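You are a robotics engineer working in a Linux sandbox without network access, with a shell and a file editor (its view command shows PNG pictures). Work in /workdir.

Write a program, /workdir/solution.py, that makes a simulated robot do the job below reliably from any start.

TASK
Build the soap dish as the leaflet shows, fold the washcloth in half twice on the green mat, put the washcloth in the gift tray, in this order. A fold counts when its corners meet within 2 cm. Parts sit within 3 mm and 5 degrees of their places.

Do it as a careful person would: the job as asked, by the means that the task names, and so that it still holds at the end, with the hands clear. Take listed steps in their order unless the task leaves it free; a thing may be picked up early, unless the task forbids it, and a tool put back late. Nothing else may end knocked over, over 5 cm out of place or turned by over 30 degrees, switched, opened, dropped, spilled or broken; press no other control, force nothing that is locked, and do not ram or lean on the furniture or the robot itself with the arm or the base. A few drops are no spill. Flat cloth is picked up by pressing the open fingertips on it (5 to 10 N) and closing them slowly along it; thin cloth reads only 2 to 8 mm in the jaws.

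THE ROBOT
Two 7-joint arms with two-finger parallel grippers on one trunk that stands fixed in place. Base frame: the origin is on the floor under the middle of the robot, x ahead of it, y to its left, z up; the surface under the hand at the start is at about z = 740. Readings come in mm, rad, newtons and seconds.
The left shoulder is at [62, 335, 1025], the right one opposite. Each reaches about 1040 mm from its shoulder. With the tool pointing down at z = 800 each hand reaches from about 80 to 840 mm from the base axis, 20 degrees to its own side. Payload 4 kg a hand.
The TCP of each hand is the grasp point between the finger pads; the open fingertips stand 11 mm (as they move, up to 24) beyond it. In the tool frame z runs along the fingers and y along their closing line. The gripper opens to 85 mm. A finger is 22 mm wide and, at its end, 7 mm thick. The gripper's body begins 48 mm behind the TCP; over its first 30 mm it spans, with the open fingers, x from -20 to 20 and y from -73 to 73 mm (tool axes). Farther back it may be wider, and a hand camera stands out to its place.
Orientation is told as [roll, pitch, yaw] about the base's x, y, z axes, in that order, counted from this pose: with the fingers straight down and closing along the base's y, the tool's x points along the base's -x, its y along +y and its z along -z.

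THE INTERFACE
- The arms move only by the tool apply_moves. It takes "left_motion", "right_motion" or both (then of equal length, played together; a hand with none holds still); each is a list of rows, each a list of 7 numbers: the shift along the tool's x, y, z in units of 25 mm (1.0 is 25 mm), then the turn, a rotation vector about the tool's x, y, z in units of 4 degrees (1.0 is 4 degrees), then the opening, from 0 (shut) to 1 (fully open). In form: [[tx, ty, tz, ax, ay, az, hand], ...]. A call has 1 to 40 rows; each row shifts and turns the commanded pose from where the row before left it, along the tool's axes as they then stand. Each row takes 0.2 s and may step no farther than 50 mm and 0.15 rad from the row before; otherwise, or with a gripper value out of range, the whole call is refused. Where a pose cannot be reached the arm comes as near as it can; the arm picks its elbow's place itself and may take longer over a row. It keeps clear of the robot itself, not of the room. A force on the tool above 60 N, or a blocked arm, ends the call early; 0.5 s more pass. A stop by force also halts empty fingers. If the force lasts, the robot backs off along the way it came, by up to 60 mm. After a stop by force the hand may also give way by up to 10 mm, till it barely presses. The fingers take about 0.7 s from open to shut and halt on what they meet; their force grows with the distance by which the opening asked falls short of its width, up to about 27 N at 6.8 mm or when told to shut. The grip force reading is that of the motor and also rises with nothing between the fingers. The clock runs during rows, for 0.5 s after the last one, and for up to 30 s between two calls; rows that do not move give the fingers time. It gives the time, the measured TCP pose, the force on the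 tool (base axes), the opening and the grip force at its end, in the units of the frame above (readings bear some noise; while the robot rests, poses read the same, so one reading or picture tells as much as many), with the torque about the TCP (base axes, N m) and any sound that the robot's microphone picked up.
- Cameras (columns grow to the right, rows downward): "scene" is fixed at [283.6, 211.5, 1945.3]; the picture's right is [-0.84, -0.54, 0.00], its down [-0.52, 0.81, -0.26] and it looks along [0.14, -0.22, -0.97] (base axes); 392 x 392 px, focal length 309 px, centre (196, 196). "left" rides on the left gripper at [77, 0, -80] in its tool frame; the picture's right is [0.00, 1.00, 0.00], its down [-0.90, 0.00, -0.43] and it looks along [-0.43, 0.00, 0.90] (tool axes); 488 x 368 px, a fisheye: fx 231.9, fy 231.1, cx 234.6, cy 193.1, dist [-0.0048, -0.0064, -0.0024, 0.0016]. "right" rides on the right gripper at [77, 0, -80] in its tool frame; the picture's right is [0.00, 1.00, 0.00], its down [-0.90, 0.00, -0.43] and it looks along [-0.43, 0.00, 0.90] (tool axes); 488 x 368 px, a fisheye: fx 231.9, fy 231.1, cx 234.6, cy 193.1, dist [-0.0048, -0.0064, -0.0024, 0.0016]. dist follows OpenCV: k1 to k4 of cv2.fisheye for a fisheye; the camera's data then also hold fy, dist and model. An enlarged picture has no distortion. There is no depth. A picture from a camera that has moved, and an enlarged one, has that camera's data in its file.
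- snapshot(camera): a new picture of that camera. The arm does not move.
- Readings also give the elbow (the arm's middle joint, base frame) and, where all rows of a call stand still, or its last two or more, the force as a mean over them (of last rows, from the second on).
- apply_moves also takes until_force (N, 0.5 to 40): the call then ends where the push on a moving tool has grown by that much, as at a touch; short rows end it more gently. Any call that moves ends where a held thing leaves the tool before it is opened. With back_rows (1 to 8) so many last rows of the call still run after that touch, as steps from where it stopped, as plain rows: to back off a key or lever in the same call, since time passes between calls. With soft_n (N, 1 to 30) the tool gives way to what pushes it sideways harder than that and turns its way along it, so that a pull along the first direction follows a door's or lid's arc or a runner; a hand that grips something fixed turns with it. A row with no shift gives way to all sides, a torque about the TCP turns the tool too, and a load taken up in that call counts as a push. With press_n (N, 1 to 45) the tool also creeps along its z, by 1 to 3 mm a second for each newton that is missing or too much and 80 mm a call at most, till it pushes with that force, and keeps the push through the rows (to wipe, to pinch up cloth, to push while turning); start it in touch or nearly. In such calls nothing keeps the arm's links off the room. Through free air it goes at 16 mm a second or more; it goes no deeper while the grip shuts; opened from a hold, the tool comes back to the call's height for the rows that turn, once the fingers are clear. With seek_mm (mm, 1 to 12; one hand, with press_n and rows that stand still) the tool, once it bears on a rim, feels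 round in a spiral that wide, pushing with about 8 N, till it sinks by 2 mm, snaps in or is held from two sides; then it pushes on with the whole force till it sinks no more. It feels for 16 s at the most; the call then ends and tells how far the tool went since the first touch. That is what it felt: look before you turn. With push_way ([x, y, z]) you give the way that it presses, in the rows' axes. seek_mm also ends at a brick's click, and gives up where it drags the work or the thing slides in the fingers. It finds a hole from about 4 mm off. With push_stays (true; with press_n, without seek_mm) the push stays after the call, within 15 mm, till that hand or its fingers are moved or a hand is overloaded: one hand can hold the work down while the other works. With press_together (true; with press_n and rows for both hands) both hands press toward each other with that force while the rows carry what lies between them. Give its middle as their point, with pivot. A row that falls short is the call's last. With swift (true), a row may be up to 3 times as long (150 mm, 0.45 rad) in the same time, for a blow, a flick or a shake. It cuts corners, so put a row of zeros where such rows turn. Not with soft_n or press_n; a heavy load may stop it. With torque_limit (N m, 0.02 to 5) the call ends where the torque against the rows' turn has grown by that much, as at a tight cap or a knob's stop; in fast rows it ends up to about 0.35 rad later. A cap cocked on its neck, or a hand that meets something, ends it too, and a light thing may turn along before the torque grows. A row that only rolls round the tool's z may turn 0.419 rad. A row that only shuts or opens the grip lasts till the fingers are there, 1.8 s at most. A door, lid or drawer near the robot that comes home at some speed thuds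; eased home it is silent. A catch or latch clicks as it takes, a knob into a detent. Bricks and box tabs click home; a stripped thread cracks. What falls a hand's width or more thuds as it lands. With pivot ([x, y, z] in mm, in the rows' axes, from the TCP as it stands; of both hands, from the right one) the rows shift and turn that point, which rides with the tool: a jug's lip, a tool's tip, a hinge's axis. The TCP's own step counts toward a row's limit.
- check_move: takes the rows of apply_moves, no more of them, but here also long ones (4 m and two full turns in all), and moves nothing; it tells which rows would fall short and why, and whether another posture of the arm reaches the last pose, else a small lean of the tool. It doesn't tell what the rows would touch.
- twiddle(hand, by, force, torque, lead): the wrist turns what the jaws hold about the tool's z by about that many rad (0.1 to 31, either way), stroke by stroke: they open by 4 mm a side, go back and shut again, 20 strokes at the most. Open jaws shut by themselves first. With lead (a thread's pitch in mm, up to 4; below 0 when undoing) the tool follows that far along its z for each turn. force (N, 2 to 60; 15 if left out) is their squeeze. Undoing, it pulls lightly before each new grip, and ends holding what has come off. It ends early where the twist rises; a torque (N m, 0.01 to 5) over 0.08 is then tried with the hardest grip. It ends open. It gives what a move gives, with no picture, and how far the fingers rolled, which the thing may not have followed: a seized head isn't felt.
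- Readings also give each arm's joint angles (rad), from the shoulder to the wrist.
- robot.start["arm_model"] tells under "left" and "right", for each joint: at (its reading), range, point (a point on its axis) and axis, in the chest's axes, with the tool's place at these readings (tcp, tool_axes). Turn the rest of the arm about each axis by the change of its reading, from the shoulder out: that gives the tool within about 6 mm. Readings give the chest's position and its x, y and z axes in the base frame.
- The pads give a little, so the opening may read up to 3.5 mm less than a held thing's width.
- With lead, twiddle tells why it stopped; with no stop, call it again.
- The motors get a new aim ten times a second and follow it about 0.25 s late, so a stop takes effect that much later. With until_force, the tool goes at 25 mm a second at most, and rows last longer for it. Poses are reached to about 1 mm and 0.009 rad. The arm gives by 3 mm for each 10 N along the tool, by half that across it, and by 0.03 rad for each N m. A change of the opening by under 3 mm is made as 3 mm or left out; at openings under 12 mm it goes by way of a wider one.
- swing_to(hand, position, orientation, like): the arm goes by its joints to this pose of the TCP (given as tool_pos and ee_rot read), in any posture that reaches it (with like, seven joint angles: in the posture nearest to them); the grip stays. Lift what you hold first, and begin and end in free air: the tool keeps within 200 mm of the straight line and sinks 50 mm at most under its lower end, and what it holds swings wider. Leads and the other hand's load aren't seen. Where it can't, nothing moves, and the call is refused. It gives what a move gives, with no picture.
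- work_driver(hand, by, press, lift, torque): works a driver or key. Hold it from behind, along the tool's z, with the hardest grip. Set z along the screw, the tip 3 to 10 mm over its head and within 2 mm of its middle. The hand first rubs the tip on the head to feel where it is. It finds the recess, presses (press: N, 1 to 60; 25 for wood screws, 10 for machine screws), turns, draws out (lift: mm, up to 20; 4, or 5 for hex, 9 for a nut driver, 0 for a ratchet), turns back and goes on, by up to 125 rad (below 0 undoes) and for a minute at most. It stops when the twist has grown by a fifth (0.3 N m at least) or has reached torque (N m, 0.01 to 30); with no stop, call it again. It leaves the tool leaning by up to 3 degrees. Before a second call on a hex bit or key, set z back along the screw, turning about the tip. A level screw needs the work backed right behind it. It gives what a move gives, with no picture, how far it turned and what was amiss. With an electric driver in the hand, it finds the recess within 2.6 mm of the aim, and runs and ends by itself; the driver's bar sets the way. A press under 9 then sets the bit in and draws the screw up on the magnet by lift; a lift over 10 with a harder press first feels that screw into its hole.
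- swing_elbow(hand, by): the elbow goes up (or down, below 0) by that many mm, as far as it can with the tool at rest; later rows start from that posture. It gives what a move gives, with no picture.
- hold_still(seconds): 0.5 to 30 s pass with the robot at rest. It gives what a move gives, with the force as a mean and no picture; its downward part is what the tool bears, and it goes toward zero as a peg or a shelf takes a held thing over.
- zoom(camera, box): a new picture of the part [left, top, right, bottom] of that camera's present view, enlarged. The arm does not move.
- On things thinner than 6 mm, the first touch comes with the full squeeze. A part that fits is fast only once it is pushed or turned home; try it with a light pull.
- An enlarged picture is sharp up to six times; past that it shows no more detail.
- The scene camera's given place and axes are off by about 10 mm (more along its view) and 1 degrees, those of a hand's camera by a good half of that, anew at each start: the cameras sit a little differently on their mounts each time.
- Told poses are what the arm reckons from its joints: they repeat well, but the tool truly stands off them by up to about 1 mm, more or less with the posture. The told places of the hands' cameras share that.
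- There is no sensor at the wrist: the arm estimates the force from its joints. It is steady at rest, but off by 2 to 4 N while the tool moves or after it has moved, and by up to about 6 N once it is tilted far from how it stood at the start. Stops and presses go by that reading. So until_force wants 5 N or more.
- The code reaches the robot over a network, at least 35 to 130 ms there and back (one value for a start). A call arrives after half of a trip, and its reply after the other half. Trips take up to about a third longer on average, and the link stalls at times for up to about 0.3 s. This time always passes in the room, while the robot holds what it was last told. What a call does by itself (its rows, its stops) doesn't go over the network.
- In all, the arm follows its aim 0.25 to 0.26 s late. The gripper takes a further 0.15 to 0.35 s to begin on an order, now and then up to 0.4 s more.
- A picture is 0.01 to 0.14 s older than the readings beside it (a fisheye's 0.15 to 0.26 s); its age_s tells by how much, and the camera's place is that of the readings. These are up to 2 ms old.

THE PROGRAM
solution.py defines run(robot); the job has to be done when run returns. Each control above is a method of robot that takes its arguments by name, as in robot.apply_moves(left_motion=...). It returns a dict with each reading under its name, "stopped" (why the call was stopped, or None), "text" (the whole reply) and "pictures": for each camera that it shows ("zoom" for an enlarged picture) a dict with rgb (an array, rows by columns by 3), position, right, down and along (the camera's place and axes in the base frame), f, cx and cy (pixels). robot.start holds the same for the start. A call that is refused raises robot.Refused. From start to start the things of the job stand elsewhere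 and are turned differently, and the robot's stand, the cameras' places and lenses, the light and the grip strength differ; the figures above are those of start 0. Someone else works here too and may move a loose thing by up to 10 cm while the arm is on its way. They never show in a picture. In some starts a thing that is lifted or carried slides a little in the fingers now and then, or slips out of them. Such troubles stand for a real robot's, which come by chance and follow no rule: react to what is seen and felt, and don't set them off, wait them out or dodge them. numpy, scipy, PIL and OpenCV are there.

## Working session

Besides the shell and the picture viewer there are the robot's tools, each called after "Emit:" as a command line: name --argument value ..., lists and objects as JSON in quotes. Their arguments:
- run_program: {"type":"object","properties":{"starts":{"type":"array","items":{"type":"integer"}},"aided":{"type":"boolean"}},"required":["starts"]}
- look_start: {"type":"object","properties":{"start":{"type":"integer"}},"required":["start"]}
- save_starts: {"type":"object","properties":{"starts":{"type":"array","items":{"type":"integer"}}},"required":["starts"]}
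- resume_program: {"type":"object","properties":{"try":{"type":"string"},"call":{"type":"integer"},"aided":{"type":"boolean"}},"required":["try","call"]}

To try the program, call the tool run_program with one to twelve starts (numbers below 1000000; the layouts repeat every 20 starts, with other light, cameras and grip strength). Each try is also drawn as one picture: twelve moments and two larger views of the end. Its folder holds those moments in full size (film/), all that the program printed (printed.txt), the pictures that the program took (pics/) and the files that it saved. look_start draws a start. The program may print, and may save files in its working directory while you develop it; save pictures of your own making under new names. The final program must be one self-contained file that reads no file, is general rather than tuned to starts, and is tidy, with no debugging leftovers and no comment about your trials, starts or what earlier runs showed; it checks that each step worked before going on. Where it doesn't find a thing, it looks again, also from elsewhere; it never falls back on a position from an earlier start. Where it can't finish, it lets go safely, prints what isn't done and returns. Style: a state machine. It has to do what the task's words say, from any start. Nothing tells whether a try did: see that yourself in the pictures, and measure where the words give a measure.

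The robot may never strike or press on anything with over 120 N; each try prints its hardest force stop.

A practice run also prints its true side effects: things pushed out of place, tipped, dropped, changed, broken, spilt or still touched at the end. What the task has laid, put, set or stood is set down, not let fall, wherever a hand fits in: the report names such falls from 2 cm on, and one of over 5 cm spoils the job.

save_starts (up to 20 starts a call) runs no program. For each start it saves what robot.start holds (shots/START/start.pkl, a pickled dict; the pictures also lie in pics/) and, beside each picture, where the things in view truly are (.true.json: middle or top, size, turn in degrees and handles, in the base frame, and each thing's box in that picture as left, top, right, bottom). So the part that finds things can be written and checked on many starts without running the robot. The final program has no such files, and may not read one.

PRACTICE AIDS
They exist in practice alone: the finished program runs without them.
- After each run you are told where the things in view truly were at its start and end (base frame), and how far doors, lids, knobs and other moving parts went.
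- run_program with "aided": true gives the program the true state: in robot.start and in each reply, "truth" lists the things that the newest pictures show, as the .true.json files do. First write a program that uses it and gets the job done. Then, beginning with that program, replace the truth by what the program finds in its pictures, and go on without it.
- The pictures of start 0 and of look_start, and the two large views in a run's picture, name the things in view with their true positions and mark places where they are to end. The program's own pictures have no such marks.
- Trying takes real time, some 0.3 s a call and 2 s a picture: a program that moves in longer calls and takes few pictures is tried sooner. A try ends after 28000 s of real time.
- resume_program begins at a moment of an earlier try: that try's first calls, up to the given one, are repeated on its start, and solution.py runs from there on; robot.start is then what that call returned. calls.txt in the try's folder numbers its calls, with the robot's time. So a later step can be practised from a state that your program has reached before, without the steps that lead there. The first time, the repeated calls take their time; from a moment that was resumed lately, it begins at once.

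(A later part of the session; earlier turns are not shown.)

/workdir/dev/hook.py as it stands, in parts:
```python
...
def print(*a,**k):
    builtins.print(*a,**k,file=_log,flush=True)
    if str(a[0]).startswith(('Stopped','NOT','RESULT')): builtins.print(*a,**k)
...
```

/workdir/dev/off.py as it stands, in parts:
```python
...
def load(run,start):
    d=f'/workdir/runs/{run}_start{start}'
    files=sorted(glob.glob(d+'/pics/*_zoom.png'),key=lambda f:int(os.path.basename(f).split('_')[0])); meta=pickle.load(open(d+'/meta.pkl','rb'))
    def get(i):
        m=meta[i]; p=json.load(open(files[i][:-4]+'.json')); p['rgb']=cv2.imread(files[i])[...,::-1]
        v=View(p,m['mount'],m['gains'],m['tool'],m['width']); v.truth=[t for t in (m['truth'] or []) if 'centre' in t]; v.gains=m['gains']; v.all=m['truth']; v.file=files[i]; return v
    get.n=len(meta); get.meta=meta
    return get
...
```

View /workdir/v/b.png

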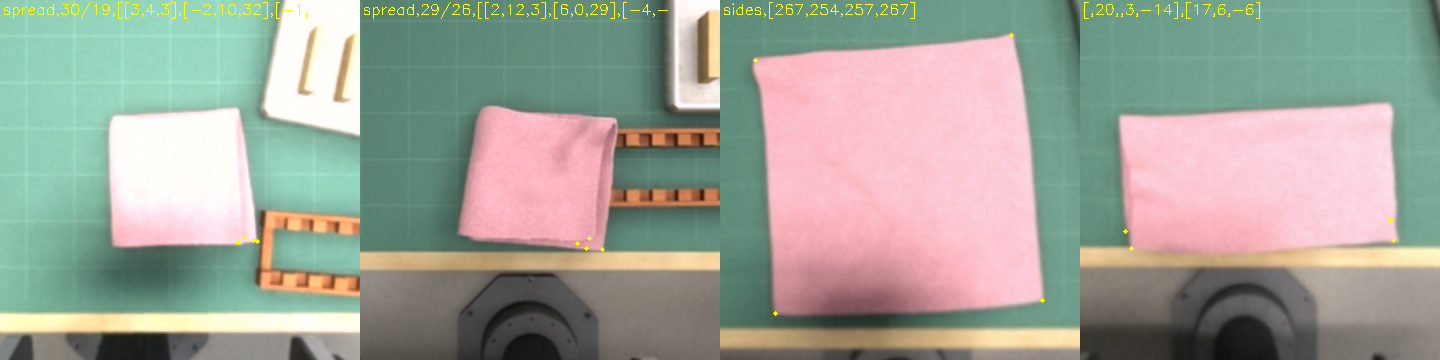

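```bash
cd /workdir; cat > dev/f2.py <<'E'
import sys,glob,pickle,re,numpy as np
f=lambda v:'%4d,%3d'%tuple(int(round(x)) for x in v[:2])
for run in sys.argv[1:]:
  M=np.array([-1 if int(run)>48 else 1,1,1])
  for d in sorted(glob.glob(f'/workdir/runs/{run}_start*'),key=lambda d:int(d.split('start')[-1])):
    meta=pickle.load(open(d+'/meta.pkl','rb')); S={}; w=[]
    for l in open(d+'/log.txt'):
        if '[view' in l: last=int(l.split()[1][:-1])
        if l.startswith('    down'): w.append(l.split('[')[1].strip(']\n').replace(', ','/'))
        if l.startswith('    cloth '):
            k=int(l.split()[1]); C=np.array([t for t in meta[last]['truth'] if t['name']=='washcloth'][0]['own_corners'])*M
            if k==0 and 2 not in S: S={0:C}; flat=l[l.rindex('['):].strip()
            elif k not in S: S[k]=C
    if len(S)<3: continue
    idx=[np.argmax(S[0][:,:2]@x) for x in ([1,-1],[-1,-1],[-1,1],[1,1])]; A,B,C=(S[k][idx] for k in range(3))
    sides=np.linalg.norm(A-np.roll(A,1,0),axis=1).round().astype(int)
    print(d.split('start')[-1],flat.replace('. ',' '),sides,idx[0],'| sl1',f(B[0]-A[0]),f(B[3]-A[3]),'c2-A1',f(B[1]-A[0]),'c3-A4',f(B[2]-A[3]),'| sl2',f(C[0]-B[0]),'c4-B2',f(C[3]-B[1]),'c3-B2',f(C[2]-B[1]),'T %d'%-((B[2]-B[3])[1]+(C[2]-C[3])[1]),w[1])
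E
python3 dev/f2.py 047 048 049
```

```text
60 [264 266 265 268.] 6.6 [264 267 264 264] 3 | sl1    7, -2    0,  1 c2-A1    4, -7 c3-A4   -2,-12 | sl2   -1,-12 c4-B2    3,  0 c3-B2    0,-16 T 29 12.6/8.9
61 [266 267 266 267.] 3.7 [264 266 265 265] 3 | sl1    9,  0   -3,  1 c2-A1    5,-10 c3-A4   -1,-15 | sl2    0, -8 c4-B2   -1,  2 c3-B2    0,-12 T 30 6.4/10.0
62 [266 269 266 267.] 4.1 [262 266 265 265] 3 | sl1   10, -2   -2,  1 c2-A1    9,-12 c3-A4   -2,-10 | sl2   -1, -7 c4-B2    0,  6 c3-B2    1, -9 T 26 11.6/8.0
63 [265 266 265 268.] 6.6 [263 267 265 264] 3 | sl1    7,  2   -1,  1 c2-A1   -1, -9 c3-A4   -4,-14 | sl2    0,-10 c4-B2    7, -1 c3-B2    4,-14 T 28 7.1/9.6
64 [264 265 268 266.] 4.4 [259 267 268 264] 3 | sl1    8, -1    1,  0 c2-A1    8,-14 c3-A4   -3,-13 | sl2    0, -7 c4-B2    7, 19 c3-B2    1, -3 T 35 7.3/7.3
65 [266 267 266 266.] 4.4 [263 263 265 264] 3 | sl1    9,  2   -3,  3 c2-A1    0, -7 c3-A4   -2,-12 | sl2    0, -6 c4-B2    7,  2 c3-B2    6,-15 T 32 6.8/7.6
66 [260 264 265 261.] 6.6 [261 266 266 255] 3 | sl1    8,  0    4,  0 c2-A1    9,-13 c3-A4   -1,-12 | sl2    1,-10 c4-B2    4,  2 c3-B2   -2,-18 T 32 6.9/9.9
67 [265 264 265 268.] 4.3 [262 266 263 264] 3 | sl1    2, -2    2,  0 c2-A1   -7,-12 c3-A4   -5,-14 | sl2    0, -4 c4-B2   12,  4 c3-B2    8, -9 T 27 7.2/8.3
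68 [267 269 266 267.] 4.3 [262 265 263 266] 3 | sl1    8, -3   -2,  0 c2-A1    5,-13 c3-A4   -1,-14 | sl2    0, -9 c4-B2   -4,  1 c3-B2    0, -8 T 23 7.7/11.2
69 [266 265 266 268.] 6.0 [263 267 266 263] 3 | sl1    6,  1    1,  0 c2-A1   -1, -8 c3-A4   -3,-14 | sl2    1, -8 c4-B2    7,  4 c3-B2    5,-11 T 29 10.8/8.4
70 [267 269 267 265.] 3.3 [263 264 268 265] 3 | sl1   10,  1   -3,  1 c2-A1    8, -9 c3-A4    0,-10 | sl2   -5,-14 c4-B2   -7,  0 c3-B2   -8,-17 T 28 12.4/10.5
71 [268 269 264 267.] 3.0 [261 264 265 267] 3 | sl1    6,  0   -2,  1 c2-A1    0, -8 c3-A4   -4,-11 | sl2    2, -7 c4-B2    7,  6 c3-B2    9, -6 T 24 12.7/9.2
72 [258 267 266 260.] 8.2 [257 269 266 253] 3 | sl1    8,  1    2,  0 c2-A1    7,-14 c3-A4   -4,-13 | sl2   -1,-11 c4-B2    4,  6 c3-B2   -1,-12 T 31 6.8/9.2
73 [265 266 262 265.] 5.3 [259 264 267 261] 3 | sl1    4, -1    3,  0 c2-A1  -10, -5 c3-A4   -8,-14 | sl2   -1, -7 c4-B2   16, 10 c3-B2   11, -8 T 32 8.1/10.7
74 [266 266 267 268.] 4.3 [262 267 264 265] 3 | sl1    7, -1   -1,  2 c2-A1    4, -6 c3-A4   -1,-14 | sl2    0, -9 c4-B2    0, -3 c3-B2   -1,-17 T 30 6.8/10.8
75 [265 267 269 269.] 5.1 [261 266 265 265] 3 | sl1    6, -2   -2,  1 c2-A1    4,-10 c3-A4   -1,-13 | sl2    2, -7 c4-B2    4,  1 c3-B2    4,-10 T 25 7.6/8.8
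76 [267 268 266 267.] 6.2 [264 266 267 266] 3 | sl1   10, -1    0,  2 c2-A1    6, -4 c3-A4   -1,-14 | sl2    1, -5 c4-B2    6, -2 c3-B2    3,-15 T 29 6.8/8.8
77 [265 268 267 265.] 3.6 [261 264 267 265] 3 | sl1    9,  1   -1,  1 c2-A1    5, -9 c3-A4   -5,-13 | sl2    0, -6 c4-B2    6,  6 c3-B2    6, -7 T 27 12.0/8.4
78 [267 267 267 267.] 4.0 [262 264 263 265] 3 | sl1    5,  0    1,  1 c2-A1   -7,-13 c3-A4   -3,-14 | sl2    0, -8 c4-B2   10,  5 c3-B2   11, -8 T 28 10.3/7.9
79 [266 270 266 263.] 5.4 [262 261 264 266] 3 | sl1    7, -1   -3,  2 c2-A1    0, -9 c3-A4   -4,-12 | sl2   -2,-11 c4-B2    4,  0 c3-B2    1,-16 T 30 6.8/8.8
80 [267 267 266 269.] 6.5 [263 262 265 266] 3 | sl1    4, -1    0,  1 c2-A1   -4, -7 c3-A4   -6,-12 | sl2    0, -8 c4-B2    8,  7 c3-B2    8, -8 T 28 12.2/11.5
81 [267 265 267 269.] 5.7 [264 266 262 263] 0 | sl1   15, -1    1, -1 c2-A1   18, -9 c3-A4    4, -9 | sl2   -2,-12 c4-B2    0,  2 c3-B2   -1,-17 T 27 7.6/7.2
82 [264 265 266 267.] 7.6 [265 267 261 263] 0 | sl1   19, -1   -5, -1 c2-A1   22, -8 c3-A4    5, -9 | sl2    2, -7 c4-B2   -2, 10 c3-B2    5, -6 T 24 6.8/10.9
83 [265 269 266 264.] 5.1 [265 263 263 267] 0 | sl1   18,  3   -6,  2 c2-A1   20, -9 c3-A4    7, -9 | sl2    2, -7 c4-B2   -4,  5 c3-B2    0,-15 T 31 7.1/6.8
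84 [264 265 268 267.] 3.8 [267 267 260 263] 0 | sl1   10, -2   -8, -1 c2-A1   14,-10 c3-A4    7,-13 | sl2    5,  1 c4-B2   -4, -3 c3-B2    7,-16 T 25 6.4/6.9
85 [267 270 266 267.] 4.6 [265 264 264 266] 0 | sl1   16,  2   -2,  0 c2-A1   17, -8 c3-A4    6,-10 | sl2    0, -8 c4-B2   -4, 10 c3-B2    1, -8 T 28 7.7/11.5
86 [260 261 268 268.] 6.3 [267 267 257 254] 0 | sl1    2, -2    0, -4 c2-A1   22, -5 c3-A4   17,-10 | sl2   -1,-10 c4-B2  -17,  6 c3-B2    7,-11 T 23 10.4/10.0
87 [265 265 268 268.] 6.2 [264 266 261 262] 0 | sl1   16,  1   -2,  0 c2-A1   18, -8 c3-A4    4, -8 | sl2    0,-10 c4-B2   -1,  1 c3-B2   -1,-17 T 26 8.8/6.7
88 [266 268 265 268.] 5.6 [263 264 264 265] 0 | sl1   13,  0    1,  0 c2-A1   16, -6 c3-A4    4, -8 | sl2   -1,-10 c4-B2    3,  4 c3-B2    1,-14 T 26 9.5/7.1
89 [267 268 267 267.] 4.9 [264 262 263 266] 0 | sl1   16,  0   -4, -1 c2-A1   20,-10 c3-A4    5,-10 | sl2    0, -6 c4-B2   -3,  2 c3-B2    0,-17 T 28 6.7/6.4
90 [263 264 266 266.] 6.5 [267 267 261 261] 0 | sl1   16, -2   -1, -2 c2-A1   21, -4 c3-A4    4, -8 | sl2    1, -4 c4-B2   -4,  3 c3-B2   -1,-16 T 25 7.0/7.4
96 [270 268 264 265.] 4.2 [266 264 259 266] 0 | sl1   18,  0   -2,  1 c2-A1   20, -8 c3-A4    6,-11 | sl2    2, -6 c4-B2   -2, 11 c3-B2    2, -9 T 32 7.2/6.8
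99 [265 267 267 270.] 2.9 [262 267 268 265] 0 | sl1   12, -2    0,  1 c2-A1   10,-10 c3-A4    0, -8 | sl2    0, -3 c4-B2    4,  1 c3-B2    2,-17 T 27 7.7/7.3
```

```bash
cd /workdir; wc -l src/*; cat src/s60_cloth*
```

```text
   72 src/s10_head.py
   26 src/s15_world.py
  129 src/s20_vision.py
   89 src/s25_plan.py
  179 src/s27_shapes.py
  135 src/s30_arms.py
  375 src/s40_dish.py
  107 src/s50_outline.py
  357 src/s60_cloth.py
   83 src/s90_job.py
 1552 total

# ---------------------------------------------------------------- the washcloth

# A pinch presses with force and shuts the fingers from an opening; if they end less than least apart, they have missed.
# In a scoop the hand leans, so that the outer finger stays on the floor while the inner one stands on the cloth;
# leans tells how far at the beginning and at the end.
Pinch = namedtuple('Pinch', 'opening force least leans', defaults=[(0.0, 0.0)])
CORNER_PINCH = Pinch(36, 7, 2.5)
TOP_PINCH = Pinch(28, 6, 1.8)
PACK_PINCH = Pinch(80, 10, 5.5, (0.18, 0.5))
CORNER_INSET = np.array([19.0, 17.0])   # from the edge that is taken, and from the side
FREE_FALL = 42.0                        # how high the fingers let go of a flap that is to spring flat
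PACK_DEPTH = 60.0                       # how far from the corner the inner finger lands
LET_GO = 14.0                           # the opening at which the fingers have let go
SQUEEZED = 2.6                          # the thickness of a layer under a pressing finger

# A fold takes one end of the cloth the given way over to the other end, and lets go of it at a height.
# The hands splay apart to have room. In its lane, on the left side (1) or the right (-1), a hand scoops with its inner
# finger at an inset (from the end, from the side), and sets that point down with an offset (ahead, to the left) from its
# mirror image. The first fold's offsets leave the upper layer short at the end where the second fold pushes it out.
Fold = namedtuple('Fold', 'way pinch height splay lanes')
Lane = namedtuple('Lane', 'side inset offset')
FOLDS = [Fold(PI, Pinch(39, 8, 1.5, (0.1, 0.1)), 15, 0.0,
              {'left': Lane(-1, (36, 17), (3, 11)), 'right': Lane(1, (36, 17), (13, 10))}),
         Fold(-PI / 2, Pinch(52, 8, 3.0, (0.2, 0.2)), 27, 0.15,
              {'left': Lane(1, (46, 20), (6, -3)), 'right': Lane(-1, (46, 20), (6, -3))})]
ARC = [(0.15, 0.24), (0.4, 0.37), (0.58, 0.36), (1.0, 0.0)]         # a fold's way ahead and up, as shares of its length
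MIDDLES = np.array([[0, 0], [-1, 0], [-1, -1]]) * CLOTH_SIDE / 4    # where each fold leaves the cloth's middle


def tip_pose(tip, z, yaw, pitch=0.0, roll=0.0, width=0.0):
    """The pose that puts the fingertips at this point and height."""
    place = pose(*tip[:2], z, yaw, pitch, roll)
    place[:3] -= tip_depth(width) * tool_axes(place)[:, 2]
    return place


def most_reachable(hand, options):
    """The first of these poses that the hand can reach and rise from; or the one that it comes nearest to."""
    return min(options, key=lambda place: shortfall(hand, place) + shortfall(hand, raised(place, max(MAT + 150 - place[2], 0))))


def reaching(hand, tip, z, yaw, lean=(0.0, 0.0)):
    """The pose with the shut fingertips at this point and height that leans one way, and on as far as reach needs."""
    options = []
    for extra in sorted(np.arange(-12, 13) * 0.05, key=abs):
        ahead, aside = turned(lean + extra * unit(bearing(hand, tip)), -yaw)
        options.append(tip_pose(tip, z, yaw, -ahead, aside))
    return most_reachable(hand, options)


def opened(place, width, way=None):
    """The pose that keeps the fingertips at their depth when they open; and, given a way, the hind finger in its place."""
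    _, closing, along = tool_axes(place).T
    shift = (tip_depth(0) - tip_depth(width)) * along
    if way is not None:
        shift = shift + closing * math.copysign(width / 2, closing[:2] @ unit(way))
    return place + pose(*shift)


def touching(hand, tip, z, yaw, width):
    """The pose with both open fingertips at this height, pitched as far as reach needs."""
    options = [tip_pose(tip, z, yaw, pitch, 0, width) for pitch in sorted(np.arange(-9, 10) * 0.05, key=abs)]
    return most_reachable(hand, options)


def closing(pinch):
    """The openings of a pinch, row by row."""
    return np.r_[np.linspace(pinch.opening, 0, math.ceil(pinch.opening / 5.2) + 1), 0, 0]


def nipping(hand, tip, z, yaw, pinch):
    """The path on which both fingers close in on a point of the cloth."""
    place = touching(hand, tip, z, yaw, pinch.opening)
    return [(place, width) for width in closing(pinch)]


def scooping(hand, tip, layers, yaw, inward, pinch, aside=0.0):
    """The path on which the inner finger stays on a point of the cloth while the outer one turns up the cloth's end."""
    path = []
    for width in closing(pinch):
        lean = np.interp(-width, [-pinch.opening, 0], pinch.leans)
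        place = reaching(hand, tip, MAT, yaw, turned([lean, aside], inward))
        height = max(abs(tool_axes(place)[2, 1]) * width, layers * SQUEEZED)
        path.append((opened(raised(place, height), width, inward + PI), width))
    return path


def hand_for(point):
    return 'left' if point[1] > -60 else 'right'


class ClothStates:
    """The states that open, fold and pack the washcloth. Each returns the next state."""

    def plan_work(self):
        """Chooses the middle of a square of the mat that is clear of the dish and the tray."""
        taken = max(placed(shape.points, place)[:, 1].max() for shape, place in ((FRAME, self.frame), (TRAY, self.tray)))
        self.work = np.array([max(self.edge + 15, 370) + CLOTH_SIDE / 2, max(taken + CLOTH_SIDE / 2 + 42, 5)])
        self.spot = self.work + [0, 150] if self.spot is None else self.spot
        print('    work', self.work)  #DEV
        return self.find_cloth

    def view_cloth(self, spot):
        """The cloth's outline as seen from over a spot, or None; and whether that shows all of it."""
        arms, hand = self.arms, hand_for(spot)
        place = within_reach(hand, lookout([max(spot[0] - 30, 350), spot[1]], 345, PI))
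        arms.move({each: [place if each == hand else PARKED[each]] for each in HANDS}, width=FULL_WIDTH, rest=2)
        view = arms.look(hand, [*spot, MAT], 290)
        plan = Plan(view, spot, 300, (TRAY_FLOOR if self.over_tray(spot) else MAT) + CLOTH_THICK * 2 ** self.folds)
        patch = cloth_patch(plan, ~self.over_tray(plan.xy, 20) & (plan.xy[..., 0] > self.edge - 5))
        if patch is None:
            return None, False
        outline = Outline(plan, patch)
        hidden = view.behind_fingers(np.column_stack([outline.points, np.full(len(outline.points), MAT)]))
        return outline, plan.seen[plan.grown(patch, 3)].all() and not hidden.any()

    def see_cloth(self):
        """Gets the cloth's whole outline, looking first where it was last and then all over the mat."""
        around = [self.work + offset for offset in ([0, 250], [0, 0], [0, -300], [200, 200], [200, -200])]
        for spot in [self.spot] + around + [self.tray[:2]]:
            for _ in range(3):
                outline, whole = self.view_cloth(spot)
                if outline is None:
                    break
                spot = outline.middle
                if whole:
                    self.cloth, self.spot = outline, spot
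                    return outline
        raise Trouble('the washcloth was not found')

    def find_cloth(self):
        """Looks at the cloth and goes on with what it needs. Only folds that were made here and lie neatly count."""
        self.arms.relax()
        self.done -= {'folds', 'tray'}
        cloth = self.see_cloth()
        corners, stray = cloth.quad()  #DEV
        sides = length(corners - np.roll(corners, 1, axis=0)) if corners is not None else np.zeros(4)  #DEV
        print('    cloth', self.folds, cloth.folds(), cloth.middle.round(), 'area %.3f' % (cloth.area / CLOTH_SIDE ** 2), sides.round(), round(stray, 1))  #DEV
        self.report()  #DEV
        neat = cloth.folds() in range(self.folds + 1)
        self.folds = cloth.folds() if neat else 0
        if self.folds == 2:
            self.done.add('folds')
            return self.check_tray
        on_dish = outside(cloth.points, self.frame, self.frame[5], FRAME.half).min() < 5
        if on_dish or self.over_tray(cloth.points, 5).any():
            return self.shake_out
        return self.fold if neat else self.open_out

    def slide(self, turn, pivot, goal):
        """Turns the cloth about a pivot and brings that to a goal, by pressing the open fingers on its middle."""
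        arms, start = self.arms, self.cloth.middle
        end = goal + turned(start - pivot, turn)
        hand = hand_for(start)
        yaw = wrist_yaw(hand, start, turn / 2) - turn / 2
        first = touching(hand, start, MAT, yaw, 68)
        arms.travel(hand, raised(first, 70), width=68, rest=1)
        arms.go(hand, first, step=5, until_force=6)
        last = touching(hand, end, MAT, yaw + turn, 68)
        arms.go(hand, raised(last, arms.place(hand)[2] - first[2]), step=15, press_n=5)
        arms.go(hand, raised(last, 90))
        self.spot = end
        return self.find_cloth

    def pinch(self, paths, pinch):
        """Pinches up the cloth with each hand on its path, unless it has been moved. Tells whether all of them hold it."""
        arms, places = self.arms, {hand: path[0][0] for hand, path in paths.items()}
        arms.move({hand: [raised(places[hand], 110), raised(places[hand], 55)] if hand in places else [PARKED[hand]] * 2
                   for hand in HANDS}, width=pinch.opening, rest=2)
        if any(length(arms.place(hand) - raised(place, 55)) > 8 for hand, place in places.items()):
            return False
        if not all(self.cloth.agrees(arms.look(hand, raised(place, -20), 110), place) for hand, place in places.items()):
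            return False
        arms.move({hand: [raised(place, 12)] for hand, place in places.items()}, step=15, until_force=12)
        for hand, place in places.items():
            arms.go(hand, raised(place, -12), step=5, until_force=6)
        print('    touch', [((arms.place(hand) - places[hand])[2].round(1), arms.reading[hand + '_contact_force'][2]) for hand in places])  #DEV
        above = {hand: arms.place(hand)[2] - place[2] for hand, place in places.items()}
        arms.play({hand: [(raised(place, above[hand]), width) for place, width in path[1:]] for hand, path in paths.items()},
                  press_n=pinch.force)
        print('    pinch', [((arms.place(hand) - paths[hand][-1][0])[2].round(1), arms.reading[hand + '_contact_force'][2], arms.width(hand)) for hand in places])  #DEV
        arms.move({hand: [raised(arms.place(hand), 25)] for hand in places}, step=8)
        print('    lifted', [arms.width(hand) for hand in places])  #DEV
        return self.holds_cloth(places, pinch)

    def holds_cloth(self, hands, pinch):
        return all(self.arms.width(hand) > pinch.least for hand in hands)

    def release(self, hands, opening=60, way=None):
        """Opens the fingers and draws them up and back. Given a way, they give room that way to what springs out."""
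        arms = self.arms
        shift = pose(0, 0, 0) if way is None else pose(*opening / 2 * unit(way), 0)
        shares = np.r_[np.linspace(0.2, 1, 7), 1, 1]
        arms.play({hand: [(arms.place(hand) + share * shift, max(share * opening, arms.asked[hand])) for share in shares]
                   for hand in hands})
        back = {hand: pose(*-40 * unit(bearing(hand, arms.place(hand))), 110) for hand in hands}
        arms.move({hand: [raised(arms.place(hand), 30), arms.place(hand) + back[hand]] for hand in hands}, step=30)
        return self.find_cloth

    def unclasp(self, hands, way):
        """Opens each hand so that the flap in it falls the given way, and draws it up."""
        arms, paths = self.arms, {}
        for hand in hands:
            place = arms.place(hand) - pose(*LET_GO / 2 * unit(way), 0)
            paths[hand] = [(opened(place, width, way), width) for width in np.r_[LET_GO, LET_GO, np.linspace(LET_GO, 72, 11), 72, 72]]
        arms.play(paths)
        self.film('open', hands)  #DEV
        arms.move({hand: [raised(arms.place(hand), 100)] for hand in hands}, step=25)
        return self.find_cloth

    def shake_out(self):
        """Lifts the cloth by the top layer at one corner, so that it falls open, and trails it onto the mat."""
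        arms, cloth, hand = self.arms, self.cloth, hand_for(self.cloth.middle)
        self.folds = self.openings = 0
        options = [(cloth.middle, 0.0, -1.0)]
        options += [(corner.point + 32 * unit(corner.inward), corner.inward, corner.grade) for corner in cloth.corners]

        def merit(option):
            tip, _, grade = option
            rim = abs(outside(tip, self.tray, self.tray[5], TRAY.half))
            room = min(rim, outside(tip, self.frame, self.frame[5], FRAME.half), tip[0] - self.edge, 30)
            reach = shortfall(hand, touching(hand, tip, MAT, PI, 0))
            return grade + (room - reach) / 10 - sum(length(tip - old) < 20 for old in self.tried_tips)

        tip, inward, _ = max(options, key=merit)
        self.tried_tips.append(tip)
        yaw = wrist_yaw(hand, tip, inward + PI / 2)
        floor = TRAY_FLOOR if self.over_tray(tip) else MAT
        if self.pinch({hand: nipping(hand, tip, floor + 2 * CLOTH_THICK, yaw, TOP_PINCH)}, TOP_PINCH):
            goal, top = self.work - [0, 110], MAT + math.sqrt(2) * CLOTH_SIDE + 30
            back = goal + [0, 330 if hand == 'left' else 120]
            route = [(tip, top), (back, top), (back, top - 80), (goal, MAT + FREE_FALL)]
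            arms.go(hand, *[reaching(hand, point, z, yaw) for point, z in route], step=25)
            self.spot, self.tried_tips = self.work, []
        return self.release([hand])

    def open_out(self):
        """Takes the cloth by the corners of its near or far edge, lets it hang and lays it out."""
        edges = [edge for edge in self.cloth.edges() if edge[0] > 0.1]
        if not edges or self.openings >= 3:
            return self.shake_out
        grade, first, second = max(edges, key=lambda edge: edge[0] * (3 + abs(unit(heading(edge[2].point - edge[1].point))[1])))
        facing, middle = heading(second.point - first.point) - PI / 2, (first.point + second.point) / 2
        way = 0.0 if math.cos(facing) > -0.3 else PI
        turn = wrap(way - facing)
        depth = ((middle - self.cloth.points) @ unit(facing)).max()
        goal = self.work + unit(way) * min(depth, CLOTH_SIDE) / 2
        paths, lanes = {}, {}
        for side, corner in ((-1, first), (1, second)):
            hand = 'left' if side * math.cos(way) > 0 else 'right'
            outward = corner.inward + side * 0.75 * PI
            tip = corner.point - turned(CORNER_INSET * [1, side], outward)
            yaw = wrist_yaw(hand, tip, outward + PI / 2 + wrap(way - outward) / 2) - wrap(way - outward) / 2
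            paths[hand] = nipping(hand, tip, MAT + CLOTH_THICK, yaw, CORNER_PINCH)
            lanes[hand] = side * (CLOTH_SIDE / 2 - CORNER_INSET[1] - 4), yaw + wrap(way - outward)
        print('    edge %.2f' % grade, round(way), round(turn, 2), (goal - middle).round())  #DEV
        if abs(turn) > 0.8 or length(goal - middle) > 130 or any(shortfall(hand, paths[hand][0][0]) for hand in HANDS):
            self.openings += 0.5
            return self.slide(turn, middle, goal)
        self.openings += 1
        if self.pinch(paths, CORNER_PINCH):
            self.lay_out(lanes, way)
        return self.release(HANDS, 70, way)

    def lay_out(self, lanes, way):
        """Lifts the cloth till it hangs free, and trails it this way over the work square.
        lanes gives each hand's place to the left of the middle, and its yaw.
        """
        arms, ahead, across = self.arms, unit(way), unit(way + PI / 2)
        hang = CLOTH_SIDE - CORNER_INSET[0] - CORNER_PINCH.opening / 2 + 10
        start = np.mean([arms.place(hand)[:2] for hand in HANDS], axis=0)
        goal = self.work + ahead * (hang - CLOTH_SIDE / 2 - 25)
        back = goal - ahead * (hang + 80)
        route = [(start + 0.3 * (back - start), 0.45 * hang, 0.9), (start + 0.7 * (back - start), hang + 25, 1),
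                 (back, hang + 25, 1), (back + ahead * 90, hang - 20, 1), (goal - ahead * 30, FREE_FALL, 1), (goal, FREE_FALL, 1)]
        routes = {hand: [reaching(hand, point + across * aside * spread, MAT + z, yaw) for point, z, spread in route]
                  for hand, (aside, yaw) in lanes.items()}
        arms.move({hand: poses[:3] for hand, poses in routes.items()}, step=25)
        print('    hanging', [arms.width(hand) for hand in lanes])  #DEV
        arms.move({hand: poses[3:] for hand, poses in routes.items()}, step=20)
        print('    laid', [arms.width(hand) for hand in lanes])  #DEV
        self.spot = self.work

    def fold(self):
        """Takes one end of the cloth, carries it over in an arc and sets it down on the other end."""
        arms, fold, (corners, _) = self.arms, FOLDS[self.folds], self.cloth.quad()
        first = np.argmin(turned(corners, -fold.way) @ [1, 1])
        back_right, front_right, front_left, back_left = np.roll(corners, -first, axis=0)
        way = heading(front_right + front_left - back_right - back_left)
        home, turn = self.work + MIDDLES[self.folds], wrap(fold.way - way)
        print('    lies', (corners.mean(0) - home).round(), round(turn, 2))  #DEV
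        if length(corners.mean(0) - home) > 35 or abs(turn) > 0.25:
            return self.slide(turn, corners.mean(0), home)
        paths, arcs = {}, {}
        for hand, (side, inset, offset) in fold.lanes.items():
            start, end = (back_left, front_left) if side > 0 else (back_right, front_right)
            start = start + turned(np.multiply(inset, [1, -side]), way)
            span = end + turned(np.multiply(inset, [-1, -side]) + offset, way) - start
            yaw = wrist_yaw(hand, start, way - side * PI / 2, 2 * PI if fold.splay else PI)
            paths[hand] = scooping(hand, start, 2 ** self.folds, yaw, way, fold.pinch, -side * fold.splay)
            lean = turned([fold.pinch.leans[1], -side * fold.splay], way)
            arcs[hand] = [reaching(hand, start + ahead * span, MAT + fold.height + up * length(span), yaw, lean) for ahead, up in ARC]
        if not self.pinch(paths, fold.pinch):
            return self.release(paths)
        self.film('pinched', paths)  #DEV
        arms.move(arcs, step=20, rest=1)
        self.film('down', paths)  #DEV
        self.folds, self.openings, self.open_way = self.folds + 1, 0, way - PI / 4
        self.spot = self.work + MIDDLES[self.folds]
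        return self.unclasp(HANDS, way)

    def check_tray(self):
        """Finds the tray anew and sees whether the folded cloth lies within it."""
        self.tray = self.locate(TRAY, self.tray)
        print('    in tray', outside(self.cloth.points, self.tray, self.tray[5], TRAY.half).max().round())  #DEV
        if self.over_tray(self.cloth.points, -3).all():
            self.done.add('tray')
            return self.inspect_dish
        return self.shake_out if self.over_tray(self.cloth.points, 20).any() else self.pack

    def tray_pose(self, way, yaw, ahead, height):
        """The right tool's pose with its tips this far ahead of the cloth's place in the tray and this high over its floor.
        That place leaves room for the fingers at the end of the way.
        """
        middle = placed(np.r_[-np.sign(unit(way - self.tray[5])) * [28, 15], 0], self.tray)[:2]
        return reaching('right', middle + ahead * unit(way), TRAY_FLOOR + height, yaw, -PACK_PINCH.leans[1] * unit(way))

    def pack(self):
        """Scoops up the cloth by the corner where its layers end, and trails it along a diagonal into the tray."""
        arms, (corners, _) = self.arms, self.cloth.quad()
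        corner = corners[np.argmax(corners @ unit(self.open_way))]
        way, half = heading(corner - corners.mean(0)), length(corner - corners.mean(0))
        out, lead, hang = unit(way), half - PACK_DEPTH, 2 * half - PACK_DEPTH
        inner = corner - PACK_DEPTH * out
        turn = min(wrap(self.tray[5] + np.arange(1, 8, 2) * PI / 4 - way), key=lambda turn: abs(turn) + shortfall(
            'right', pose(*self.tray[:2] + (lead + PACK_PINCH.leans[1] * HAND_LENGTH) * unit(way + turn), MAT + 120)) / 30)
        yaw = wrist_yaw('right', inner, way + PI / 2 + turn / 2) - turn / 2
        print('    turn', round(turn, 2))  #DEV
        if not self.pinch({'right': scooping('right', inner, 4, yaw, way + PI, PACK_PINCH)}, PACK_PINCH):
            return self.release(['right'])
        self.film('pinched', ['right'])  #DEV
        start, way, yaw = arms.place('right'), way + turn, yaw + turn
        lift = [start + pose(*-out * back * hang, up) for back, up in ((0.3, 0.55 * hang), (0.6, hang + 20), (0.6, hang + 50))]
        arms.go('right', *lift, self.tray_pose(way, yaw, lead - hang, hang + 80), step=20, rest=2)
        self.film('hang', ['right'])  #DEV
        if not self.holds_cloth(['right'], TOP_PINCH):
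            return self.release(['right'])
        sighted = TRAY.find(arms.look('right', self.tray, 300), self.tray[5])
        print('    tray now', [(place - self.tray)[:2].round() for place in sighted])  #DEV
        self.tray = sighted[0] if sighted else self.tray
        route = [(lead - hang, hang + 80), (lead - hang + 5, hang + 5), (lead - hang + 55, hang - 30), (lead - 15, 45), (lead, 23)]
        route = [self.tray_pose(way, yaw, *point) for point in route]
        arms.go('right', *route, step=15)
        self.film('down', ['right'])  #DEV
        self.spot, self.open_way = self.tray[:2], way
        return self.unclasp(['right'], way)
```

```bash
cd /workdir; cat src/s10_head* src/s15_world* src/s50_outline* src/s90_job*; cat dev/build.sh
```

```text
"""Builds the soap dish, folds the washcloth in half twice and lays it in the gift tray.

Lengths are mm and angles rad, in the robot's base frame.
A pose is [x, y, z, roll, pitch, yaw].
"""
import copy
import itertools
import math
from collections import namedtuple

import cv2
import numpy as np
from scipy import ndimage
from scipy.optimize import least_squares
from scipy.spatial.transform import Rotation

PI = math.pi


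# ---------------------------------------------------------------- geometry

def pose(x, y, z, yaw=0.0, pitch=0.0, roll=0.0):
    return np.array([x, y, z, roll, pitch, yaw], float)


def raised(place, height):
    return place + pose(0, 0, height)


def axes_of(place):
    """The axes of a thing at this pose, as columns."""
    return Rotation.from_euler('xyz', place[3:]).as_matrix()


def tool_axes(place):
    """The axes of a tool at this pose, as columns."""
    return axes_of(place) * [-1, 1, -1]


def unit(angle):
    return np.array([math.cos(angle), math.sin(angle)])


def heading(vector):
    return math.atan2(vector[1], vector[0])


def wrap(angle, period=2 * PI):
    return (angle + period / 2) % period - period / 2


def turned(vector, angle):
    c, s = unit(angle)
    return np.asarray(vector) @ np.array([[c, s], [-s, c]])


def length(vector):
    return np.linalg.norm(vector, axis=-1)


def placed(points, place):
    """Points given in a thing's own axes, in the base frame."""
    return points @ axes_of(place).T + place[:3]


def follow(place, start, end):
    """Where a pose goes that is fixed to a thing which moves from start to end."""
    turn = axes_of(end) @ axes_of(start).T
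    roll, pitch, yaw = Rotation.from_matrix(turn @ axes_of(place)).as_euler('xyz')
    rough = place[5] + end[5] - start[5]
    return pose(*(end[:3] + turn @ (place[:3] - start[:3])), rough + wrap(yaw - rough), pitch, roll)


# ---------------------------------------------------------------- the robot and the table

HANDS = ('left', 'right')
SIDE = {'left': 1, 'right': -1}
SHOULDER = {hand: np.array([62.0, 335.0 * SIDE[hand], 1025.0]) for hand in HANDS}
ARM_FOLDED = 250.0              # shoulder to wrist, at the least
ARM_REACH = 712.0               # ... and at the most
HAND_LENGTH = 310.0             # wrist to TCP
FULL_WIDTH = 85.0
CAMERA = np.array([77.0, 0.0, -80.0])
CAMERA_AXES = np.array([[0.0, 1.0, 0.0], [-0.902, 0.0, -0.431], [-0.431, 0.0, 0.902]]).T

MAT = 740.0
MAT_TINT = (-0.36, -0.13)
MAT_GRID = np.array([48.67, 50.53])


def tip_depth(width):
    """How far the fingertips stand beyond the TCP at this opening."""
    return 24.0 - 13.0 * (width / FULL_WIDTH) ** 2.5


class Trouble(Exception):
    """The job can't go on."""


# ---------------------------------------------------------------- the cloth in pictures

CLOTH_SIDE = 266.0
CLOTH_THICK = 4.5
PACE = 2.0                      # between the points of an outline

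# The least and the greatest lengths of the sides, shortest first, of a cloth that lies neatly with no, one or two folds.
NEAT_SIDES = [([257] * 4, [285] * 4), ([124, 124, 258, 258], [142, 142, 283, 283]), ([125] * 4, [143] * 4)]

# A corner's index counts along the outline, inward is the heading of its bisector, and its grade
# tells from 0 to 1 how much it is like one of the cloth's own corners.
Corner = namedtuple('Corner', 'index point inward grade')


def cloth_patch(plan, bare):
    """The patch of cloth in a plan, or None. Glare counts as cloth only where bare says that nothing white lies."""
    pink = is_pink(plan.rgb)
    patches = plan.patches(plan.grown(plan.grown(pink | is_glaring(plan.rgb) & bare, -2), 2))[:5]
    patch = max(patches, key=lambda patch: (patch & pink).sum(), default=None)
    if patch is None or patch.sum() * plan.grain ** 2 < 2500 or (patch & pink).sum() * plan.grain ** 2 < 500:
        return None
    return ndimage.binary_fill_holes(plan.grown(plan.grown(patch, 2), -2))


class Outline:
    """The rim of the cloth as a plan shows it, running anticlockwise."""

    def __init__(self, plan, patch):
        self.plan, self.patch = plan, patch
        self.middle, self.area = plan.xy[patch].mean(0), patch.sum() * plan.grain ** 2
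        cells = max(cv2.findContours(patch.astype(np.uint8), cv2.RETR_EXTERNAL, cv2.CHAIN_APPROX_NONE)[0], key=len)
        rim = ndimage.gaussian_filter1d(plan.xy[cells[:, 0, 1], cells[:, 0, 0]], 1.5, axis=0, mode='wrap')
        rim = rim if cv2.contourArea(rim.astype(np.float32), oriented=True) > 0 else rim[::-1]
        run = np.r_[0, np.cumsum(length(np.diff(rim, axis=0)))]
        self.points = np.column_stack([np.interp(np.arange(0, run[-1], PACE), run, part) for part in rim.T])
        self.corners = self.find_corners()

    def chords(self, span):
        """From each point, the ways to the points that lie this far ahead and behind along the rim."""
        return [np.roll(self.points, side * round(span / PACE), axis=0) - self.points for side in (-1, 1)]

    def angles(self, span):
        """The inner angle at each point, measured over this span."""
        ahead, behind = (np.arctan2(chord[:, 1], chord[:, 0]) for chord in self.chords(span))
        return (behind - ahead) % (2 * PI)

    def find_corners(self):
        wide, close = self.angles(30), self.angles(8)
        both, ahead = wide + close, self.chords(30)[0]
        tips = np.flatnonzero((both == ndimage.minimum_filter1d(both, 21, mode='wrap')) & (wide < 2.3))
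        grades = np.clip((2.5 - close) / 0.6, 0, 1) * np.clip(1.4 - abs(wide - PI / 2) / 0.5, 0.2, 1)
        return [Corner(tip, self.points[tip], heading(ahead[tip]) + wide[tip] / 2, grades[tip]) for tip in tips]

    def between(self, first, second):
        """The rim from one corner on to another."""
        count = (second.index - first.index) % len(self.points)
        return np.roll(self.points, -first.index, axis=0)[:count + 1]

    def edge_grade(self, first, second):
        """How much the rim from one corner on to another is like one of the cloth's own edges."""
        rim = self.between(first, second)
        size = np.clip(1.5 - abs(len(rim) * PACE - CLOTH_SIDE) / 40, 0, 1)
        straightness = np.clip((length(rim[-1] - rim[0]) / (len(rim) * PACE) - 0.5) / 0.45, 0, 1)
        return size * straightness * math.sqrt(first.grade * second.grade)

    def edges(self):
        """All pairs of corners with their grades as the ends of an edge."""
        return [(self.edge_grade(*pair), *pair) for pair in itertools.permutations(self.corners, 2)]

    def quad(self):
        """The corners, anticlockwise, of four straight lines fitted to the rim; and how far the rim strays from them."""
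        middle, yaw, long, wide = tight_box(self.points)
        local, lines, stray = turned(self.points - middle, -yaw), [], 0.0
        sides = np.argmax(np.column_stack([local, -local]) - np.array([long, wide, long, wide]) / 2, axis=1)
        for side in range(4):
            out, along = turned(local[sides == side], -side * PI / 2).T
            if len(out) < 10:
                return None, math.inf
            slope, offset = np.polyfit(along, out, 1)
            stray = max(stray, abs(out - offset - slope * along).max())
            lines.append([*turned([1, -slope], side * PI / 2), offset])
        pairs = np.stack([lines, np.roll(lines, -1, axis=0)], 1)
        return middle + turned(np.linalg.solve(pairs[..., :2], pairs[..., 2:])[..., 0], yaw), stray

    def folds(self):
        """How many folds the cloth has, if it lies neatly; else None."""
        corners, stray = self.quad()
        if stray < 9:
            sides = np.sort(length(corners - np.roll(corners, 1, axis=0)))
            for folds, (least, most) in enumerate(NEAT_SIDES):
                if (sides > least).all() and (sides < most).all():
                    return folds
        return None

    def agrees(self, view, centre):
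        """Whether a later view shows the rim near a centre where it was."""
        near = length(self.points - centre[:2]) < 90
        inward = turned(np.subtract(*self.chords(8))[near], PI / 2)
        inward *= 11 / length(inward)[:, None]
        probes = np.stack([self.points[near] + inward, self.points[near] - inward])
        probes = np.dstack([probes, np.full(probes.shape[:2], MAT + 8)])
        shown = (view.shows(probes) & ~view.behind_fingers(probes.reshape(-1, 3)).reshape(2, -1)).all(0)
        colours = view.colours(view.project(probes))
        inside, beyond = (is_pink(colours) | is_glaring(colours))[0, shown], is_pink(colours)[1, shown]
        print('    agrees', shown.sum(), (inside & ~beyond).mean().round(2))  #DEV
        return shown.sum() > 5 and (inside & ~beyond).mean() > 0.6

# ---------------------------------------------------------------- the job

STEPS = {'dish': 'build the soap dish', 'folds': 'fold the washcloth twice', 'tray': 'put the washcloth in the tray'}
MOST_VISITS = 40


class Job(DishStates, ClothStates):
    """The state machine: what is known so far, and the states that begin and end the job."""

    def __init__(self, robot):
        self.arms = Arms(robot)
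        self.done, self.visits = set(), {}
        self.frame = self.tray = self.edge = None
        self.empty = list(POCKETS)                      # the pockets that have no slat yet
        self.parts, self.stock = [], []                 # the loose parts last seen, and those in the tray
        self.lump, self.ghosts = None, []               # a lump to take, and spots where there was none after all
        self.held = self.held_by = self.holding = None  # a part and the tool when it was taken, and the jaws' width
        self.just_set, self.misses, self.failed_grips = None, 0, []
        self.soap_aim = pose(0, 0, 0)                   # makes up for where the soap came to lie before
        self.work = self.spot = self.cloth = None       # where to fold, where to look, and the outline last seen
        self.folds, self.open_way = 0, None             # the folds made, and the way to the corner where the layers end
        self.openings, self.tried_tips = 0, []

    def get_ready(self):
        for hand in HANDS:
            self.arms.swing(hand, READY[hand])
        return self.calibrate

    def calibrate(self):
        """Learns each hand camera's mount and colour cast from three views of the mat."""
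        arms, views = self.arms, {hand: [] for hand in HANDS}
        ahead = 520 + 50 * ((self.visits['calibrate'] - 1) % 3)
        spots = {'left': (ahead, 190), 'right': (ahead, -240)}
        for twist, height in ((-1.4, 240), (0, 330), (1.4, 240)):
            arms.move({hand: [lookout(spots[hand], height, PI + twist * SIDE[hand])] for hand in HANDS},
                      width=FULL_WIDTH, rest=2)
            for hand in HANDS:
                views[hand].append(arms.look(hand, [*spots[hand], MAT], 0.9 * height))
        mounts = {hand: fit_mount(views[hand]) for hand in HANDS}
        if any(mount is None for mount in mounts.values()):
            return self.calibrate
        arms.mount, arms.gains = mounts, {hand: fit_gains(views[hand]) for hand in HANDS}
        arms.move({'left': [PARKED['left']], 'right': [READY['right']]})
        return self.survey

    def survey(self):
        self.tray = self.locate(TRAY, None)
        self.frame = self.locate(FRAME, self.tray - pose(150, 0, 0))
        self.edge = near_edge(self.arms.look('right', self.frame, 250))
        print('    edge', self.edge)  #DEV
        return self.inspect_dish

    def leave(self):
        """Sets down whatever the hands still hold and takes them clear of the work."""
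        arms = self.arms
        if self.holding:
            self.put_aside()
        for hand in HANDS:
            if arms.asked[hand] == 0:
                arms.go(hand, raised(arms.place(hand), MAT + 40 - arms.place(hand)[2]), step=5, until_force=6)
                self.release([hand])
            arms.travel(hand, PARKED[hand])

    def run(self, state):
        try:
            while state:
                name = state.__name__
                print(name, self.arms.reading['t'])  #DEV
                self.visits[name] = self.visits.get(name, 0) + 1
                if self.visits[name] > MOST_VISITS:
                    raise Trouble('too many tries at ' + name.replace('_', ' '))
                state = state()
        except (Trouble, self.arms.robot.Refused) as trouble:
            print('Stopped:', trouble)


def run(robot):
    job = Job(robot)
    job.run(job.get_ready)
    job.run(job.leave)
    for step, words in STEPS.items():
        print('Done:' if step in job.done else 'NOT done:', words)
#!/bin/bash
# build.sh [extra files...] : dev build; build.sh final : stripped
cd /workdir
if [ "$1" == final ]; then cat src/s*.py | grep -v '#DEV' | cat -s > /tmp/f.py; python3 dev/tidy.py /tmp/f.py > solution.py; else cat src/s*.py "$@" > solution.py; fi
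python3 -m py_compile solution.py
```

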